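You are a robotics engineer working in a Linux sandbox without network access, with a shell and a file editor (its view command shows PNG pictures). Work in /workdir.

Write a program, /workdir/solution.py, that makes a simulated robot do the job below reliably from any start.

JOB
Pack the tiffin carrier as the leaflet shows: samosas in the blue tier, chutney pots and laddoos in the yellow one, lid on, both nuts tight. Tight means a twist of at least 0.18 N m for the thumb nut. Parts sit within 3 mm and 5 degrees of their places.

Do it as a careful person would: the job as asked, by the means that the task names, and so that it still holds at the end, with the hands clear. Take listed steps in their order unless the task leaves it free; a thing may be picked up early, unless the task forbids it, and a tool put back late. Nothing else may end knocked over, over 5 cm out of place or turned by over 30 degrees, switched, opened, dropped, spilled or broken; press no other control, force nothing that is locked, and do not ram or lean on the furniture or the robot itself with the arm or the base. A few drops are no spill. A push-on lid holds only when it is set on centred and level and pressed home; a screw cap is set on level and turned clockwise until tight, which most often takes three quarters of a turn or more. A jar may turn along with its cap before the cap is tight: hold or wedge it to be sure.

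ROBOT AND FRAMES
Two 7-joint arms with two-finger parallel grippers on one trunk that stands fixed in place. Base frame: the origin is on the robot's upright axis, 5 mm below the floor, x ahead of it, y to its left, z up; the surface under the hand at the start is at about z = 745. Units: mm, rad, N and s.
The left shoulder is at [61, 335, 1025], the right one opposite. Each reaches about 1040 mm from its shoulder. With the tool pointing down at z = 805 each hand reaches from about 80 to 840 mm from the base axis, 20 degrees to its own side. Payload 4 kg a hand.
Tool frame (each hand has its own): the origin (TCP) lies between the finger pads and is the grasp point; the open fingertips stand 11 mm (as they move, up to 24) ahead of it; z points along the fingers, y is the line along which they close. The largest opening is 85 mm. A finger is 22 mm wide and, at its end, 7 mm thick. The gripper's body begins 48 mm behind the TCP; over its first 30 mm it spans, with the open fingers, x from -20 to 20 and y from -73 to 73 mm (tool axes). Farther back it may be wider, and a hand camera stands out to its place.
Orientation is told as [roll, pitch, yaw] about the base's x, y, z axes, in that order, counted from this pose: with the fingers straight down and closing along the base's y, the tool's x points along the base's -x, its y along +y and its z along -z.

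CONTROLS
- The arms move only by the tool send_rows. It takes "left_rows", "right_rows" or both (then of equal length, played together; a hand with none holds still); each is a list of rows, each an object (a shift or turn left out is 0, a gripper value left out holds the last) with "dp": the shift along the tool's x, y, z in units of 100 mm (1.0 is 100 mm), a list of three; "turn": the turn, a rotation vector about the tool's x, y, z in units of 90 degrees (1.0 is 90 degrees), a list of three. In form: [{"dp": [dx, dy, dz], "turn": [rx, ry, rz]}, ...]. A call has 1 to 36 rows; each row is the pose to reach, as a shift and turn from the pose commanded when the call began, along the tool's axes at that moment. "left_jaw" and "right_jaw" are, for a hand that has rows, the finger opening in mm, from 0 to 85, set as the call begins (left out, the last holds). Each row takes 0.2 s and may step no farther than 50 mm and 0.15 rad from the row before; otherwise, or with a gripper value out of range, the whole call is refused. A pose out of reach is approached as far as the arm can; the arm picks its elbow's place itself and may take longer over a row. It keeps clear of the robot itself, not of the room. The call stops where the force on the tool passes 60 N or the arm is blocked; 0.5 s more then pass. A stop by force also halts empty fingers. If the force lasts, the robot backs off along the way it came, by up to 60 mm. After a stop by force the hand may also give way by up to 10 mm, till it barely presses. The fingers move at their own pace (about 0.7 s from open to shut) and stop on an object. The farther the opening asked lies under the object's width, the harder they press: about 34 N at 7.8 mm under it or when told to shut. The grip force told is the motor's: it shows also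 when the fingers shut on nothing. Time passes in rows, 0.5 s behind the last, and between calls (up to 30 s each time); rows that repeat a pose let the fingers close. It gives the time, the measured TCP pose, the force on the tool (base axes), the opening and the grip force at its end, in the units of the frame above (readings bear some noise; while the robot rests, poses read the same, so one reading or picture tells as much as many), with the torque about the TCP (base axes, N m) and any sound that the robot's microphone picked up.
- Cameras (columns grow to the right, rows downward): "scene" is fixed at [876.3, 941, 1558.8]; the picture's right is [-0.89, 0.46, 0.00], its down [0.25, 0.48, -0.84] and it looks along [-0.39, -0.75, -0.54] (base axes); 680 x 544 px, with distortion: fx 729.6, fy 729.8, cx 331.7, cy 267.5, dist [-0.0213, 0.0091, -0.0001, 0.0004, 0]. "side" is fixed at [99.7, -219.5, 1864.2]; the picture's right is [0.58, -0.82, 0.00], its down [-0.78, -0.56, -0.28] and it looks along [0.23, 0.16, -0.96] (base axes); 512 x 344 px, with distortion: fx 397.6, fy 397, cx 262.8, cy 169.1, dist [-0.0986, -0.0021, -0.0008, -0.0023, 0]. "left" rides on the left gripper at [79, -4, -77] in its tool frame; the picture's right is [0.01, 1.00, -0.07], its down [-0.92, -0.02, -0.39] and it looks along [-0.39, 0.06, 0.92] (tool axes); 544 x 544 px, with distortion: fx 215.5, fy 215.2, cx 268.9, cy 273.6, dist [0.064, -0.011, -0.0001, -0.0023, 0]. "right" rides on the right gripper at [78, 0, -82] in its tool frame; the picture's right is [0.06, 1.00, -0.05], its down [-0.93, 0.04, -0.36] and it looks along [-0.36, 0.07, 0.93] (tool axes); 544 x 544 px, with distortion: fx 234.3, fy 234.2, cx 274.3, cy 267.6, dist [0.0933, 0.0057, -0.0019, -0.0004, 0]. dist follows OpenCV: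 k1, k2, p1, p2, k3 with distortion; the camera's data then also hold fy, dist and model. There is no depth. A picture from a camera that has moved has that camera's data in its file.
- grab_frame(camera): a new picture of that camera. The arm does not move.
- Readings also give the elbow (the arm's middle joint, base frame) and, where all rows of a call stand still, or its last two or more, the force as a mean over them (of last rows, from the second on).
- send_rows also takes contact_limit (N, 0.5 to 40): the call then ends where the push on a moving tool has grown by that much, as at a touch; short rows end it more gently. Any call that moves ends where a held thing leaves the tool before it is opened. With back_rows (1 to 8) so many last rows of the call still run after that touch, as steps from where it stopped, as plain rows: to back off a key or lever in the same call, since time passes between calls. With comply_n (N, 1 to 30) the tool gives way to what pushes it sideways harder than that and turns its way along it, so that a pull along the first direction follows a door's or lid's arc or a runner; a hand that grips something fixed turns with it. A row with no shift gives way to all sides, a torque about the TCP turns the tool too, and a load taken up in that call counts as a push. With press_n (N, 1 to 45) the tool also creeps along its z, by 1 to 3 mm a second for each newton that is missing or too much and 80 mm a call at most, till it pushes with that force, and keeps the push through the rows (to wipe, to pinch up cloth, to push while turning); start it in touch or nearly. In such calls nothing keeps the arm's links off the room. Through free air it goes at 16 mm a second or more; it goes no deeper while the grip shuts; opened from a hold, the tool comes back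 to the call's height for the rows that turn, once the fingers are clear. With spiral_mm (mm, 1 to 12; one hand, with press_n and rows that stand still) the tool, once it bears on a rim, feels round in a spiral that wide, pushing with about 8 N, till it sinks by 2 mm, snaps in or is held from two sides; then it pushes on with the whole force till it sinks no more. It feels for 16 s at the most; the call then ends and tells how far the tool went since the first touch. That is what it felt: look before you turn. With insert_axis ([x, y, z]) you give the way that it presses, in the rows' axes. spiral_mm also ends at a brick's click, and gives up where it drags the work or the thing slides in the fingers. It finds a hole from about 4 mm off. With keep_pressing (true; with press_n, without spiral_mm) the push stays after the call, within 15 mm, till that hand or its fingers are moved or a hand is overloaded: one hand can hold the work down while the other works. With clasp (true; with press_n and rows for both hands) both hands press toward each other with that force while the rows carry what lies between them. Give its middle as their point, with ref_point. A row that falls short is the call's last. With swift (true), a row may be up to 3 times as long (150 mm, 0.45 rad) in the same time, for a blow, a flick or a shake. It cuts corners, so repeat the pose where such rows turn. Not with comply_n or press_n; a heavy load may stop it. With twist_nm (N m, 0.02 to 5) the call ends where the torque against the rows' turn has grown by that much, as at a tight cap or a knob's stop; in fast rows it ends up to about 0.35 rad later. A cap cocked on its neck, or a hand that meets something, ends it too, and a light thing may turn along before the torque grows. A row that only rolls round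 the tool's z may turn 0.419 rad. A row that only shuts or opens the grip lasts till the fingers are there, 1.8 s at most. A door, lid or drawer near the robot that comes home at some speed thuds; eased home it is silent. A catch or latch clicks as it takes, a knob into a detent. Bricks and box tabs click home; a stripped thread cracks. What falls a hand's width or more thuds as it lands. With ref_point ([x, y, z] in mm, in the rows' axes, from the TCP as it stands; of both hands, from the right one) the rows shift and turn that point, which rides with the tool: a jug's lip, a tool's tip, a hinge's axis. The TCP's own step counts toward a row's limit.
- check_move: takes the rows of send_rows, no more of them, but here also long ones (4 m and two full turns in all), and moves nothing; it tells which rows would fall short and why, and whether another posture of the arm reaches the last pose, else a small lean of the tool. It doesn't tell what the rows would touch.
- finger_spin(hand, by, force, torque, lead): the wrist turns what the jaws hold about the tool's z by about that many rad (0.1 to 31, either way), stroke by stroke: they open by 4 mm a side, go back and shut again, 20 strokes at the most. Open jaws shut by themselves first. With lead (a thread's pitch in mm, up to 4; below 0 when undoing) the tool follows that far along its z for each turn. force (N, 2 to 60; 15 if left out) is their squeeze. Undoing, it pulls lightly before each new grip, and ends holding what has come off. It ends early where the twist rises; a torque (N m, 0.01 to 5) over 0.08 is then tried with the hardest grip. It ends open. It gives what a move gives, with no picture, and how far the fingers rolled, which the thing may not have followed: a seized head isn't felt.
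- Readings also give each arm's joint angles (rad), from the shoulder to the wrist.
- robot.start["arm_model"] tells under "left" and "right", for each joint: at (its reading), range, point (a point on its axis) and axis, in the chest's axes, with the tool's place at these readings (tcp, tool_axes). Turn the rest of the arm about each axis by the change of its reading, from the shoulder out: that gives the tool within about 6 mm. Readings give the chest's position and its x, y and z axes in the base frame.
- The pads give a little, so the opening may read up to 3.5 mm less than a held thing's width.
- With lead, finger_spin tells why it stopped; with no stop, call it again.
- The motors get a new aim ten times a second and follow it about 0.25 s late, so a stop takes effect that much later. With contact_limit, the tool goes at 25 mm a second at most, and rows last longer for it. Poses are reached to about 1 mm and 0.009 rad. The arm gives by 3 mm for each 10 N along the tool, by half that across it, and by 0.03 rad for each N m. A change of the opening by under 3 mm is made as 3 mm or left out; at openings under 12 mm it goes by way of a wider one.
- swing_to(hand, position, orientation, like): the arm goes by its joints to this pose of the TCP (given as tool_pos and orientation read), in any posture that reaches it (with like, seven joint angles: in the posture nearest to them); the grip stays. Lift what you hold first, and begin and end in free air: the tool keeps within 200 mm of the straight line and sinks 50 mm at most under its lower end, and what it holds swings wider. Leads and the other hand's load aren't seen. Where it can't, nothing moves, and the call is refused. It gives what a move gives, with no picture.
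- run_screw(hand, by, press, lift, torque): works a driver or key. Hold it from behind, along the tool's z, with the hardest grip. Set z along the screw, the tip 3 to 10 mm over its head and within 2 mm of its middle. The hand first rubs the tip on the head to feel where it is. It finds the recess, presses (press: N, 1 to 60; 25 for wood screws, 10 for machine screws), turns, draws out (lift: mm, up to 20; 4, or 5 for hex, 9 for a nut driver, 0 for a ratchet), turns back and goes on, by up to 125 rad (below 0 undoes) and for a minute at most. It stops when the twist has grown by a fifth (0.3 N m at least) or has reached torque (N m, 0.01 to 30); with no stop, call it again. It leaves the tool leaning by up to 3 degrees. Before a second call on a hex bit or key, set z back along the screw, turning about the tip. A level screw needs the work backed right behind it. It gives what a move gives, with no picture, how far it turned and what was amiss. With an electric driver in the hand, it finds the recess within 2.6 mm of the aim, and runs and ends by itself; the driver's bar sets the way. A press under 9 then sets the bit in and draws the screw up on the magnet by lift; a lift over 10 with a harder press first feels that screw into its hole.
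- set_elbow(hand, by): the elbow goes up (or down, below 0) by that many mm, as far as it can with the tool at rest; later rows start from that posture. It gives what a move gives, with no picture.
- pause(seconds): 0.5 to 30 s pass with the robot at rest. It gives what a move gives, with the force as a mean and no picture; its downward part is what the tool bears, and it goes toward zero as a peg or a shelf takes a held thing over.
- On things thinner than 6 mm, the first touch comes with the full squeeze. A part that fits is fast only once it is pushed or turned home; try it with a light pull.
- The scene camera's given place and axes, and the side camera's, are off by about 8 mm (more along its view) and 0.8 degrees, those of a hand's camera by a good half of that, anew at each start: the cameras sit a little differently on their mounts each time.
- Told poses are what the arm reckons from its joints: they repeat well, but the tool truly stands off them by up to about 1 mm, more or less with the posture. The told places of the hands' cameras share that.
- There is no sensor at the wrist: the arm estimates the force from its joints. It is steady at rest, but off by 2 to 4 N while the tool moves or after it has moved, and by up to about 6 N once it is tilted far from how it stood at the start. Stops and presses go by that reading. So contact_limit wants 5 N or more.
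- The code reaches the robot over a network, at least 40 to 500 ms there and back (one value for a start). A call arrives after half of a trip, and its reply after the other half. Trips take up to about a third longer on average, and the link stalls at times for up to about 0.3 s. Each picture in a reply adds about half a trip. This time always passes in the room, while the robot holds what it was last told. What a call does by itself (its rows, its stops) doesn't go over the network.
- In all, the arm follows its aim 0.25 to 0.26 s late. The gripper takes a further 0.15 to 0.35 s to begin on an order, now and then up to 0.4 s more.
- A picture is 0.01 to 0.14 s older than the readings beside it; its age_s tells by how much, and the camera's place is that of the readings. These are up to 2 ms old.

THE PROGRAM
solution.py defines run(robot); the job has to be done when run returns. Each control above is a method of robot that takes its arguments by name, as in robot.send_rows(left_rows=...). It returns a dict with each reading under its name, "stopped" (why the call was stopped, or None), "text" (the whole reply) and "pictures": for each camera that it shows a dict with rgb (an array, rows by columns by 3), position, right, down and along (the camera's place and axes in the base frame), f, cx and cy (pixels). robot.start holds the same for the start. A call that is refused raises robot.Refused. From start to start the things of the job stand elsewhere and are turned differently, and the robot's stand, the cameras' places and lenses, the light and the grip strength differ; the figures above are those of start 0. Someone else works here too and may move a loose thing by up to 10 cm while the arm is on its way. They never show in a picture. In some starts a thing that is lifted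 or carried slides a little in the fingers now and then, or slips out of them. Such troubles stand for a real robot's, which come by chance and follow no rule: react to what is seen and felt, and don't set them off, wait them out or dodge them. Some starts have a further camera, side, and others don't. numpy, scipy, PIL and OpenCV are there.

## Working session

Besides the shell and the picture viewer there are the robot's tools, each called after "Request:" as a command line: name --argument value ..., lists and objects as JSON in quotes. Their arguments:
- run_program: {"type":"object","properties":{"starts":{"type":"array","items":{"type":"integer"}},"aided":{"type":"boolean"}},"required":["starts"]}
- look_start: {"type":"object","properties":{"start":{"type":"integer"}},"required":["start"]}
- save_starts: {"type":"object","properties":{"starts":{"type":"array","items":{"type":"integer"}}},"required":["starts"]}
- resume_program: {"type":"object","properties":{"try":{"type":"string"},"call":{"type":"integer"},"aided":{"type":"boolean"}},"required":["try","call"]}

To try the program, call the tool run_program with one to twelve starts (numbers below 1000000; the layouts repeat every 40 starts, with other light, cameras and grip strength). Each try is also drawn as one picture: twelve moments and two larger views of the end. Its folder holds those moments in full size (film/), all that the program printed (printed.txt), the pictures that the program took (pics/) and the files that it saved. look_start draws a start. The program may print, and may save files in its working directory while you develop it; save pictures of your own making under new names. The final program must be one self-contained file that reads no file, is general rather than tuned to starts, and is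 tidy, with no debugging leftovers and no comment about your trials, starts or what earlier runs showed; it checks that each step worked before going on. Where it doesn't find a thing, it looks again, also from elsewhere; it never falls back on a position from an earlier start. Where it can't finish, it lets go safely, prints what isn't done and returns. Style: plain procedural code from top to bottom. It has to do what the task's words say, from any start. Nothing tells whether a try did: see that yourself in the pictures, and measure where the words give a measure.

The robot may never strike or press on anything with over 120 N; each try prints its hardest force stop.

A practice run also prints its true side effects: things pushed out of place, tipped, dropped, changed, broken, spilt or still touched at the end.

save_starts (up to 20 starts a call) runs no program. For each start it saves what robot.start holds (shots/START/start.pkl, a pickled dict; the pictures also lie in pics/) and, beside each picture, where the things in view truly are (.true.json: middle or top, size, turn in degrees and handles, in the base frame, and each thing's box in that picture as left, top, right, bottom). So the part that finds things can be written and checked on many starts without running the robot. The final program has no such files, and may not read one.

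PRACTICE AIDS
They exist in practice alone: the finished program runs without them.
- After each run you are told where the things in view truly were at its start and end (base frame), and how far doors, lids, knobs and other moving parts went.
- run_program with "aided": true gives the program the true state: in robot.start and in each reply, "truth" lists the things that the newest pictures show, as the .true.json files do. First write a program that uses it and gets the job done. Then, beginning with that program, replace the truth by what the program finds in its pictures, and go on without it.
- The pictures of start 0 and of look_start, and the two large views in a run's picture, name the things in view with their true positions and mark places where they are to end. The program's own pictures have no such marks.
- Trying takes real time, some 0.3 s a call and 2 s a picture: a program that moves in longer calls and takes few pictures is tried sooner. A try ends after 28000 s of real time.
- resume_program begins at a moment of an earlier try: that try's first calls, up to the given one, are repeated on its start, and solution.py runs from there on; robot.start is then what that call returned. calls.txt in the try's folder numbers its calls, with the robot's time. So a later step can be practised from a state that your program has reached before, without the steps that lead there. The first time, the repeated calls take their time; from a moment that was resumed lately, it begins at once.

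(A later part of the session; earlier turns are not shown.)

```bash
cd /workdir; ls; wc -l src/*.py; cat mk.sh; cat src/a_head.py src/b_shapes.py
```

```text
__pycache__
cal0.npy
cam.py
collect.py
data.py
dev.py
ed.py
lib1.py
mk.sh
mont.py
old
pics
plane.pkl
runs
shots
sim.py
solution.py
src
start0
t1.py
t2.py
t3.py
tr.py
v
   69 src/a_head.py
  134 src/b_shapes.py
  332 src/c_vision.py
  278 src/d_motion.py
  178 src/e_plan.py
  364 src/f_job.py
   68 src/z_debug.py
 1423 total
#!/bin/sh
cd /workdir
if [ "$1" = final ]; then cat src/[a-y]_*.py > solution.py; else cat src/[a-y]_*.py $1 src/z_debug.py > solution.py; fi
python3 -m py_compile solution.py
"""Packs the tiffin carrier: blue tier, samosas, yellow tier, pots, laddoos, lid, nuts.

Lengths are in mm and angles in rad. The parts' shapes are given at a nominal size; their true
size, their places and the height of the board are measured with the hand cameras.
A thing's pose is the middle of its underside (p) and its axes (R).
"""
from types import SimpleNamespace

import cv2
import numpy as np
from scipy.spatial.transform import Rotation

HANDS = ("left", "right")
SIDE = {"left": 1, "right": -1}
OTHER = {"left": "right", "right": "left"}
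SHOULDER = {hand: np.array([60.0, 330.0 * SIDE[hand], 1025.0]) for hand in HANDS}
UP = np.array([0.0, 0.0, 1.0])
FINGERS_DOWN = np.diag([-1.0, 1.0, -1.0])
CAMERA_MOUNT = np.array([80.0, 0.0, -79.0])
UPPER_ARM, FOREARM, HAND_LENGTH = 421.0, 314.0, 309.5

state = SimpleNamespace()


# ---------------------------------------------------------------- geometry

def norm(v):
    return np.linalg.norm(v, axis=-1)


def heading(angle):
    return np.array([np.cos(angle), np.sin(angle), 0.0])


def bearing(v):
    return np.arctan2(v[1], v[0])


def wrap(angle, period=2 * np.pi):
    return (angle + period / 2) % period - period / 2


def rotation(vector):
    return cv2.Rodrigues(np.asarray(vector, float))[0]


def rotation_vector(R):
    return Rotation.from_matrix(R).as_rotvec()


def spin(angle):
    return rotation(angle * UP)


def lean_of(axis):
    """The rotation vector that tips the vertical onto this axis."""
    across = np.array([-axis[1], axis[0], 0.0]) + [1e-9, 0, 0]
    return across / norm(across) * np.arctan2(norm(across), axis[2])


def tool_axes(yaw, lean=(0, 0, 0)):
    """The axes of a tool that points down, leans by a rotation vector and is then turned by yaw."""
    return spin(yaw) @ rotation(lean) @ FINGERS_DOWN


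def yaw_and_lean(R):
    lean = lean_of(-R[:, 2])
    yaw = bearing(rotation(-lean) @ -R[:, 0])
    return yaw, spin(-yaw) @ lean


# ---------------------------------------------------------------- the parts' shapes

ROD_SPAN, ROD_TOP = 86.0, 105.6
TIER_RADIUS, TIER_INSIDE, TIER_HEIGHT, TIER_FLOOR, DIVIDER_TOP = 75.4, 71.6, 39.8, 4.1, 16.6
QUARTER_RADIUS = {"samosa": 42.2, "pot": 43.35, "laddoo": 43.0}
SEAT = {"frame": 0.0, "blue": 7.2, "yellow": 47.0, "lid": 86.7, "nut": 92.4}
EAR_UNDERSIDE = {"blue": 28.2, "yellow": 28.2, "lid": 0.0}
COUNT = {"blue": 1, "yellow": 1, "lid": 1, "frame": 1, "pot": 2, "samosa": 4, "laddoo": 2, "nut": 2}
TIERS = ("blue", "yellow")
SMALL = ("samosa", "pot", "laddoo", "nut")
LARGE = ("blue", "yellow", "lid", "frame")

WARM = np.array([0.7, 0.3, -1.0], np.float32)
GREEN = np.array([-1.6, 2.0, -0.4], np.float32)
BLUE = np.array([-1.0, 0.0, 1.0], np.float32)
BRASS = np.array([0.7, 0.3, -0.75], np.float32)
DARK = np.full(3, -0.6, np.float32)


def lathe(profile, x=0.0, y=0.0, sides=36):
    a = np.arange(sides) * 2 * np.pi / sides
    return np.vstack([np.c_[x + r * np.cos(a), y + r * np.sin(a), np.full(sides, z)] for r, z in profile])


def box(x, y, z):
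    return np.array([[a, b, c] for a in x for b in y for c in z], float)


def tier_shape(colour, rings):
    parts = [(lathe([(TIER_RADIUS, 1), (TIER_RADIUS, TIER_HEIGHT)], sides=90), colour),
             (box((-70, 70), (-1.8, 1.8), (TIER_FLOOR, DIVIDER_TOP)), -colour),
             (box((-1.8, 1.8), (-70, 70), (TIER_FLOOR, DIVIDER_TOP)), -colour)]
    surface = [lathe([(TIER_RADIUS, TIER_HEIGHT), (TIER_INSIDE, TIER_HEIGHT)], sides=72),
               np.linspace([-70, 0, DIVIDER_TOP], [70, 0, DIVIDER_TOP], 36),
               np.linspace([0, -70, DIVIDER_TOP], [0, 70, DIVIDER_TOP], 36)]
    for side in (-1, 1):
        ear = lathe([(11.3, 37.8)], side * ROD_SPAN)
        parts += [(ear, None), (lathe([(3.5, 37.8)], side * ROD_SPAN), None)]
        surface.append(ear[::3])
        if rings:
            parts.append((lathe([(23.8, TIER_FLOOR), (23.8, 13)], side * 30.65, side * 30.65), -colour))
    return SimpleNamespace(parts=parts, surface=np.vstack(surface), radius=TIER_RADIUS, height=TIER_HEIGHT,
                           waist=25.0, period=np.pi)


def frame_shape():
    parts = [(lathe([(75.5, SEAT["blue"])], sides=90), None)]
    surface = [parts[0][0]]
    for side in (-1, 1):
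        x = side * ROD_SPAN
        parts += [(box((side * 75, side * 96), (-9.6, 9.6), (SEAT["blue"],)), None),
                  (lathe([(2.7, SEAT["blue"]), (2.7, ROD_TOP)], x, sides=18), None)]
        surface += [parts[-2][0], lathe([(2.9, z) for z in (30, 55, 80, ROD_TOP)], x, sides=6)]
    return SimpleNamespace(parts=parts, surface=np.vstack(surface), radius=75.5, height=SEAT["blue"],
                           waist=SEAT["blue"], period=np.pi)


def lid_shape():
    handle = lathe([(6.35, -22.65), (6.35, 22.65)], sides=18)[:, [0, 2, 1]] + 32.3 * UP
    parts = [(lathe([(75.2, 5.65)], sides=90), None), (handle, DARK)]
    surface = [parts[0][0], box((-5, 5), np.linspace(-34, 34, 9), (38,))]
    for side in (-1, 1):
        ear = lathe([(11.3, 5.65)], side * ROD_SPAN)
        parts += [(ear, None), (lathe([(3.5, 5.65)], side * ROD_SPAN), None)]
        surface.append(ear[::3])
    return SimpleNamespace(parts=parts, surface=np.vstack(surface), radius=75.2, height=5.65, waist=5.65,
                           period=np.pi)


def samosa_shape():
    layers = ((17.5, 1.7, 0), (22.5, 5.1, 8.7), (22.5, 5.1, 12.0), (17.5, 1.7, 20.7))
    body = np.vstack([lathe([(r, z)], *core * heading(a)[:2], sides=18)
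                      for core, r, z in layers for a in np.radians([0, 120, 240])])
    sides = lathe([(16.5, 12), (10, 20.7)], sides=6)
    return SimpleNamespace(parts=[(body, WARM)], surface=np.vstack([body[108::3], sides]), radius=20.0,
                           height=20.7, waist=10.4, period=2 * np.pi / 3)


def round_shape(profile, colour, waist):
    return SimpleNamespace(parts=[(lathe(profile), colour)], surface=lathe(profile, sides=14),
                           radius=max(profile)[0], height=profile[-1][1], waist=waist, period=0.0)


def nut_shape():
    shape = round_shape([(12.8, 0), (12.8, 14)], BRASS, 12.0)
    shape.parts = [(lathe([(12.8, 14)]), BRASS), (lathe([(2.9, 14)]), DARK)]
    return shape


# parts: convex pieces whose outlines show in pictures, each with the colour that marks its inside;
# surface: points that the gripper has to keep clear of; period: the turn after which it looks alike.
SHAPES = {
    "blue": tier_shape(BLUE, rings=False),
    "yellow": tier_shape(WARM, rings=True),
    "frame": frame_shape(),
    "lid": lid_shape(),
    "samosa": samosa_shape(),
    "pot": round_shape([(18.4, 0), (19.4, 2), (20.7, 26), (20.7, 30.2), (19.6, 31.4)], GREEN, 18.0),
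    "laddoo": round_shape([(10, 0), (14.9, 4.4), (17.6, 13.6), (16, 22), (9, 29.3), (1, 30.8)], WARM, 14.5),
    "nut": nut_shape(),
}


def make_thing(kind, p, R):
    return SimpleNamespace(kind=kind, p=np.array(p, float), R=np.array(R, float), score=0.0, packed=False)


def at(thing, local):
    """Points of a thing's nominal shape in the base frame."""
    return thing.p + state.scale * np.asarray(local, float) @ thing.R.T


def middle(thing):
    return at(thing, SHAPES[thing.kind].waist * UP)


def tilt(thing):
    return norm(lean_of(thing.R[:, 2]))


def apart(p, q):
    """The distance as seen from above."""
    return norm((p - q)[..., :2])


def the(kind):
    return next(t for t in state.things if t.kind == kind)


def fingertip(opening):
    """How far the fingertips stand ahead of the TCP."""
    return np.interp(opening, [12, 26, 36, 45, 55, 70, 85], [24, 23.6, 22.8, 21.7, 19.8, 15.9, 10.7])
```

```bash
cd /workdir; cat src/c_vision.py
```

```text
# ---------------------------------------------------------------- pictures

def make_picture(hand, data, tool, opening):
    """A white-balanced picture with its camera and a mask of what the gripper leaves free."""
    image = data["rgb"].astype(np.float32)
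    if hand not in state.white:
        pixels = image[:300:4, ::4].reshape(-1, 3) + 1
        state.white[hand] = np.median(pixels / pixels.mean(1, keepdims=True), 0)
    pic = SimpleNamespace(hand=hand, data=data, image=cv2.GaussianBlur(image / state.white[hand], (0, 0), 0.7),
                          free=np.ones(image.shape[:2], np.uint8), tcp=tool[0],
                          arm=spin(bearing(tool[0] - SHOULDER[hand])))
    mount_camera(pic)
    p, R = tool
    tip, half = fingertip(opening), opening / 2
    for side in (-1, 1):
        finger = np.vstack([box((-12, 12), (half - 0.5, half + 9), (tip + 2,)),
                            box((-14, 14), (half - 0.5, half + 17), (tip - 40,))])
        link = np.vstack([box((-16, 16), (half + 8, half + 32), (tip - 34,)), box((-20, 20), (5, 85), (-55,))])
        for piece in (finger, link):
            blank_out(pic, p + (piece * [1, side, 1]) @ R.T)
    pic.free[int(project(pic, p + R @ [0, 0, -28])[1]):] = 0
    pic.free[:4] = pic.free[:, :4] = pic.free[:, -4:] = 0
    return pic


def mount_camera(pic):
    """Sets the camera's place: the told one, corrected for the errors of its mount and of the arm."""
    mount_shift, mount_turn, arm_shift, arm_turn = state.correction[pic.hand]
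    told = np.array([pic.data["right"], pic.data["down"], pic.data["along"]], float)
    sag = rotation(pic.arm @ arm_turn)
    pic.position = pic.tcp + arm_shift + sag @ (pic.data["position"] + mount_shift @ told - pic.tcp)
    pic.axes = rotation(mount_turn).T @ told @ sag.T


def project(pic, points):
    q = (points - pic.position) @ pic.axes.T
    depth = np.maximum(q[..., 2], 0.4 * norm(q[..., :2]) + 1e-6)
    x, y = q[..., 0] / depth, q[..., 1] / depth
    k1, k2, p1, p2, k3 = pic.data["dist"]
    r = x * x + y * y
    gain = 1 + np.polyval([k3, k2, k1, 0], np.minimum(r, 3.0))
    u = x * gain + 2 * p1 * x * y + p2 * (r + 2 * x * x)
    v = y * gain + p1 * (r + 2 * y * y) + 2 * p2 * x * y
    return np.stack([pic.data["f"] * u + pic.data["cx"], pic.data["fy"] * v + pic.data["cy"]], -1)


def blank_out(pic, points):
    cv2.fillConvexPoly(pic.free, cv2.convexHull(project(pic, points).round().astype(np.int32)), 0)


def sample(image, pixels, interpolation):
    pixels = pixels.astype(np.float32)
    return cv2.remap(image, pixels[..., 0], pixels[..., 1], interpolation)


def in_view(pic, points):
    rays = points - pic.position
    free = sample(pic.free, np.array(project(pic, points), ndmin=3), cv2.INTER_NEAREST).reshape(points.shape[:-1])
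    return (free > 0) & (rays @ pic.axes[2] > 0.55 * norm(rays))


def hidden_by(cover, pic, points):
    """Which points a tier's wall or the lid hides from the camera."""
    height = SHAPES[cover.kind].height
    q = (points - cover.p) @ cover.R / state.scale
    ray = (pic.position - points) @ cover.R
    ray = ray[:, :2] / np.maximum(ray[:, 2:], 1)
    low, high = np.maximum(-q[:, 2], 0), height - q[:, 2]
    nearest = np.clip(-(q[:, :2] * ray).sum(1) / ((ray * ray).sum(1) + 1e-9), low, high)
    behind = norm(q[:, :2] + ray * nearest[:, None]) < TIER_RADIUS - 1
    if cover.kind in TIERS:
        inside = (norm(q[:, :2]) < TIER_INSIDE + 1) & (q[:, 2] > 0)
        behind = np.where(inside, norm(q[:, :2] + ray * high[:, None]) > TIER_INSIDE - 1, behind)
    return behind & (high > 0.5)


# ---------------------------------------------------------------- fitting shapes to edges

def outline(thing, pic):
    """The visible points of a thing's outlines, their outward normals in the picture and their parts."""
    points, normals, parts = [], [], []
    for number, (local, _) in enumerate(SHAPES[thing.kind].parts):
        corners = at(thing, local)
        pixels = project(pic, corners)
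        i = cv2.convexHull(pixels.astype(np.float32), returnPoints=False)[:, 0]
        j = np.roll(i, -1)
        sides = pixels[j] - pixels[i]
        lengths = norm(sides) + 1e-9
        ends = np.cumsum(lengths)
        count = int(np.clip(ends[-1] / 3, 6 if number else 20, 60 if number else 120))
        along = (np.arange(count) + 0.5) * ends[-1] / count
        k = np.searchsorted(ends, along)
        share = ((ends[k] - along) / lengths[k])[:, None]
        points.append(corners[i[k]] * share + corners[j[k]] * (1 - share))
        normals.append(sides[k, ::-1] * [1, -1] / lengths[k, None])
        parts.append(np.full(count, number))
    points, normals, parts = np.vstack(points), np.vstack(normals), np.concatenate(parts)
    seen = in_view(pic, points)
    for cover in [thing] + [t for t in state.things if t.kind != thing.kind and t is not state.held]:
        if cover.kind in TIERS + ("lid",) and apart(cover.p, thing.p) < 250:
            seen &= ~hidden_by(cover, pic, points)
    return points[seen], normals[seen], parts[seen]


def find_edges(thing, pic, reach):
    """Looks across the outlines for edges. Gives points, normals, parts, offsets in px and which were found."""
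    points, normals, parts = outline(thing, pic)
    if not len(points):
        return points, normals, parts, np.zeros(0), np.zeros(0, bool)
    steps = np.arange(-np.ceil(2 * reach) - 2, np.ceil(2 * reach) + 3) / 2
    profile = sample(pic.image, project(pic, points)[:, None] + steps[:, None] * normals[:, None], cv2.INTER_CUBIC)
    change = profile[:, :-2] - profile[:, 2:]
    strength = norm(change)
    on_its_own_colour = thing.kind in ("samosa", "laddoo", "nut") and any(
        t.kind == "yellow" and apart(t.p, thing.p) < TIER_RADIUS for t in state.things)
    for number, (_, colour) in enumerate(SHAPES[thing.kind].parts):
        if colour is not None and not on_its_own_colour:
            strength[parts == number] = change[parts == number] @ colour
    rows = np.arange(len(points))
    peaks = (strength[:, 1:-1] >= strength[:, :-2]) & (strength[:, 1:-1] >= strength[:, 2:])
    k = np.argmax(strength[:, 1:-1] * peaks * (1 - 0.4 * (steps[2:-2] / steps[-3]) ** 2), 1)
    before, peak, after = strength[rows, k], strength[rows, k + 1], strength[rows, k + 2]
    found = peaks[rows, k] & (peak > 4.5)
    offsets = steps[k + 2] + found * 0.25 * (before - after) / np.minimum(before - 2 * peak + after, -1e-6)
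    return points, normals, parts, offsets, found


def pixels_per_mm(pic, point):
    return pic.data["f"] / max((point - pic.position) @ pic.axes[2], 40)


def shows(pic, thing):
    return in_view(pic, at(thing, SHAPES[thing.kind].parts[0][0])).mean() > 0.25


def edge_equations(thing, pic, reach):
    """The edges' offsets, and how they change with the thing's pose, the scale and the camera's corrections."""
    reach = max(1.5, reach * pixels_per_mm(pic, thing.p))
    points, normals, _, offsets, found = find_edges(thing, pic, reach)
    points, normals = points[found], normals[found]
    slope = ((project(pic, points + 0.1 * np.eye(3)[:, None]) - project(pic, points)) * normals).sum(2).T / 0.1
    jacobian = np.c_[slope, np.cross(points - middle(thing), slope), (slope * (points - thing.p)).sum(1),
                     -slope @ pic.axes.T, -np.cross(points - pic.position, slope) @ pic.axes.T,
                     -slope, -np.cross(points - pic.tcp, slope) @ pic.arm]
    return jacobian, offsets[found], max(0.4, reach / 4)


def fit(things, pics, reaches, shift=(20, 20, 5), tipping=1e-4, turning=0.5, calibrate=False):
    """Moves the things onto their edges, searched for within each of the reaches (mm) in turn.

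    shift, tipping and turning say how far the given poses may be off. With calibrate, the parts'
    scale and the cameras' corrections are adjusted too.
    """
    n = 6 * len(things)
    shared = np.r_[0.03, np.tile([4, 4, 8, 0.01, 0.01, 0.01, 0.8, 0.8, 0.8, 0.003, 0.003, 1e-5], 2)]
    spread = np.r_[np.tile([*shift, tipping, tipping, turning], len(things)), shared * (1 if calibrate else 1e-6)]
    total = np.zeros(len(spread))
    pairs = [(np.r_[6 * i:6 * i + 6, n, n + 1 + 12 * HANDS.index(pic.hand) + np.arange(12)], t, pic)
             for i, t in enumerate(things) for pic in pics if shows(pic, t)]
    for reach in reaches:
        blocks = [(columns, *edge_equations(t, pic, reach)) for columns, t, pic in pairs]
        step = np.zeros(len(spread))
        for softening in (3, 2, 1.4, 1, 1):
            lhs, rhs = np.diag(spread ** -2.0), -total / spread ** 2
            for columns, jacobian, offsets, width in blocks:
                weighted = jacobian.T / (1 + ((offsets - jacobian @ step[columns]) / (width * softening)) ** 2)
                weighted /= (2 * width) ** 2
                lhs[np.ix_(columns, columns)] += weighted @ jacobian
                rhs[columns] += weighted @ offsets
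            step = spread * np.linalg.solve(lhs * np.outer(spread, spread), rhs * spread)
        total += step
        for thing, change in zip(things, step[:n].reshape(-1, 6)):
            centre = middle(thing) + change[:3]
            thing.R = rotation(change[3:]) @ thing.R
            thing.p = thing.p + centre - middle(thing)
        if calibrate:
            state.scale *= 1 + step[n]
            for hand, change in zip(HANDS, step[n + 1:].reshape(2, 4, 3)):
                state.correction[hand] += change
            for pic in pics:
                mount_camera(pic)


def agreement(thing, pics, slack=0.7, details=True):
    """The share of a thing's visible outlines that lie on edges; its body and its details count alike."""
    hits, counts = np.zeros(2), np.zeros(2)
    for pic in pics:
        if shows(pic, thing):
            width = max(0.8, slack * pixels_per_mm(pic, thing.p))
            _, _, parts, offsets, found = find_edges(thing, pic, 2 * width)
            detail = parts > 0
            hits += np.bincount(detail, found * np.exp(-0.5 * (offsets / width) ** 2), 2)
            counts += np.bincount(detail, minlength=2)
    return (hits / np.maximum(counts, (20, 6)))[:len(SHAPES[thing.kind].parts) if details else 1].mean()


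# ---------------------------------------------------------------- finding things

MAP_STEP = 2.0
WORK_MIDDLE, WORK_EXTENT = (550.0, 0.0), (420.0, 680.0)
GOOD_FIT = {"blue": 0.5, "yellow": 0.5, "frame": 0.45, "lid": 0.55, "samosa": 0.6, "pot": 0.55, "laddoo": 0.6,
            "nut": 0.55}


def disc(radius, size):
    y, x = np.mgrid[-size:size + 1, -size:size + 1]
    return np.clip(radius - np.hypot(x, y) + 0.5, 0, 1).astype(np.float32)


def likeness(kind, pics, grid):
    """For each point of a level grid, how much it looks like the middle of such a thing."""
    colour = SHAPES[kind].parts[0][1]
    radius = SHAPES[kind].radius * state.scale / MAP_STEP
    size = int(1.3 * radius) + 6
    total, views = 0, 0
    for pic in pics:
        steepness = (pic.position[2] - grid[..., 2]) / norm(pic.position - grid)
        seen = cv2.erode(in_view(pic, grid).astype(np.float32), np.ones((3, 3))) * steepness ** 8
        plan = sample(pic.image, project(pic, grid), cv2.INTER_LINEAR)
        if colour is None:
            down, across = np.gradient(plan.mean(2))
            edge = across + 1j * down
            total = total + seen * edge ** 2 / (np.abs(edge) ** 2 + 9)
        else:
            total = total + seen * np.clip(plan @ colour / (plan.max(2) + 15), 0, 0.5) * 2
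        views = views + seen
    mean = total / np.maximum(views, 0.02)
    if colour is None:
        y, x = np.mgrid[-size:size + 1, -size:size + 1]
        ring = disc(radius + 1.5, size) - disc(radius - 1.5, size)
        ring = ring / ring.sum() * np.exp(2j * np.arctan2(y, x))
        return 2 * (cv2.filter2D(mean.real, -1, ring.real) + cv2.filter2D(mean.imag, -1, ring.imag))
    inner = disc(radius, size)
    ring = disc(1.3 * radius + 5, size) - disc(1.3 * radius, size)
    return cv2.filter2D(mean, -1, inner / inner.sum() - (kind not in LARGE) * ring / ring.sum())


def candidates(kind, pics, centre, extent, most):
    """The likeliest places of such things, within extent of a centre and at its height."""
    xs, ys = (np.arange(-e, e, MAP_STEP) + c for c, e in zip(centre, extent))
    lift = SHAPES[kind].waist * state.scale
    grid = np.stack(np.broadcast_arrays(xs[None], ys[:, None], centre[2] + lift), -1)
    value = likeness(kind, pics, grid).astype(np.float32)
    peaks = (value >= cv2.dilate(value, np.ones((17, 17)))) & (value > 0.18)
    return (grid[peaks] - lift * UP)[np.argsort(-value[peaks])[:most]]


def nearest_pictures(thing, pics):
    return sorted((pic for pic in pics if shows(pic, thing)), key=lambda pic: norm(pic.position - thing.p))[:6]


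def refined(guess, pics):
    """A fitted and scored copy of a guess. It stands level unless leaning fits clearly better."""
    pics = nearest_pictures(guess, pics)
    level = make_thing(guess.kind, guess.p, rotation(-lean_of(guess.R[:, 2])) @ guess.R)
    level.p += middle(guess) - middle(level)
    fit([level], pics, (8, 5, 3, 2, 1.5))
    if level.kind == "frame":
        fit_rods(level, pics, 20)
    level.score = agreement(level, pics)
    if level.score > 0.88 or level.score < 0.15 or level.kind in ("frame", "laddoo"):
        return level
    leaning = make_thing(guess.kind, *((guess.p, guess.R) if tilt(guess) > 0.05 else (level.p, level.R)))
    fit([leaning], pics, (8, 5, 3, 2, 1.5), shift=(20, 20, 20), tipping=0.3)
    leaning.score = agreement(leaning, pics)
    return leaning if leaning.score > level.score + 0.08 and tilt(leaning) > 0.04 else level


def fit_rods(frame, pics, play):
    """Fits the frame after a fine search over its turn, since one side of a rod looks like the other."""
    guesses = [make_thing("frame", frame.p, spin(a) @ frame.R) for a in np.linspace(-1, 1, 17) * min(play, 6) / ROD_SPAN]
    frame.R = max(guesses, key=lambda t: agreement(t, pics)).R
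    fit([frame], pics, (1.5, 1, 1), shift=(play, play, play), turning=play / ROD_SPAN)


def fitted_at(kind, p, pics):
    """Fits a thing that stands near p, turned in any way."""
    period = SHAPES[kind].period
    turns = np.arange(0, period, 0.06 if kind in LARGE else 0.26) if period else [0.0]
    guesses = [make_thing(kind, p, spin(a)) for a in turns]
    near = nearest_pictures(guesses[0], pics)[:3]
    return refined(max(guesses, key=lambda t: agreement(t, near, 2.5)), pics)


def overlaps(a, b):
    """Whether two things would fill the same room. A small thing may lie in or on a large one."""
    if (a.kind in LARGE) != (b.kind in LARGE):
        small, large = (b, a) if a.kind in LARGE else (a, b)
        return large.kind in TIERS and abs(apart(small.p, large.p) - TIER_RADIUS) < 10 and small.p[2] < large.p[2] + 30
    near = apart(middle(a), middle(b)) < 0.7 * (SHAPES[a.kind].radius + SHAPES[b.kind].radius)
    return near and abs(a.p[2] - b.p[2]) < 25


def sightings(kind, pics, centre, extent, most, others):
    """Well-fitting things of a kind, within extent of a centre and at its height, where no others are."""
    found = []
    for p in candidates(kind, pics, centre, extent, most):
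        if not any(overlaps(make_thing(kind, p, np.eye(3)), t) for t in others):
            thing = fitted_at(kind, p, pics)
            whole = any(in_view(pic, at(thing, SHAPES[kind].parts[0][0])).mean() > 0.7 for pic in pics)
            if whole and thing.score > GOOD_FIT[kind] and -16 < thing.p[2] - state.board < 130:
                found.append(thing)
    return [thing for thing in found if not any(overlaps(thing, t) for t in others)]


def detect(kinds, pics, height=0.0):
    """Adds to the known things the missing ones of these kinds that the pictures show."""
    centre = np.array([*WORK_MIDDLE, state.board + height])
    found = [thing for kind in kinds if missing(kind)
             for thing in sightings(kind, pics, centre, WORK_EXTENT, 5 if kind in LARGE else 22, state.things)]
    for thing in sorted(found, key=lambda t: -t.score):
        if missing(thing.kind) and not any(overlaps(thing, t) for t in state.things):
            state.things.append(thing)


def locate(thing, pics):
    """Updates a known thing from new pictures, searching round its last place. Tells whether it was seen."""
    found = [refined(thing, pics)]
    if found[0].score < GOOD_FIT[thing.kind] + 0.05:
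        others = [t for t in state.things if t is not thing and t is not state.held and not (t.packed and thing.packed)]
        found += sightings(thing.kind, pics, thing.p, (220, 220), 6, others)
    best = max(found, key=lambda t: t.score)
    if best.score < GOOD_FIT[thing.kind]:
        return False
    thing.p, thing.R, thing.score = best.p, best.R, best.score
    return True


def missing(kind):
    return COUNT[kind] - sum(t.kind == kind for t in state.things)
```

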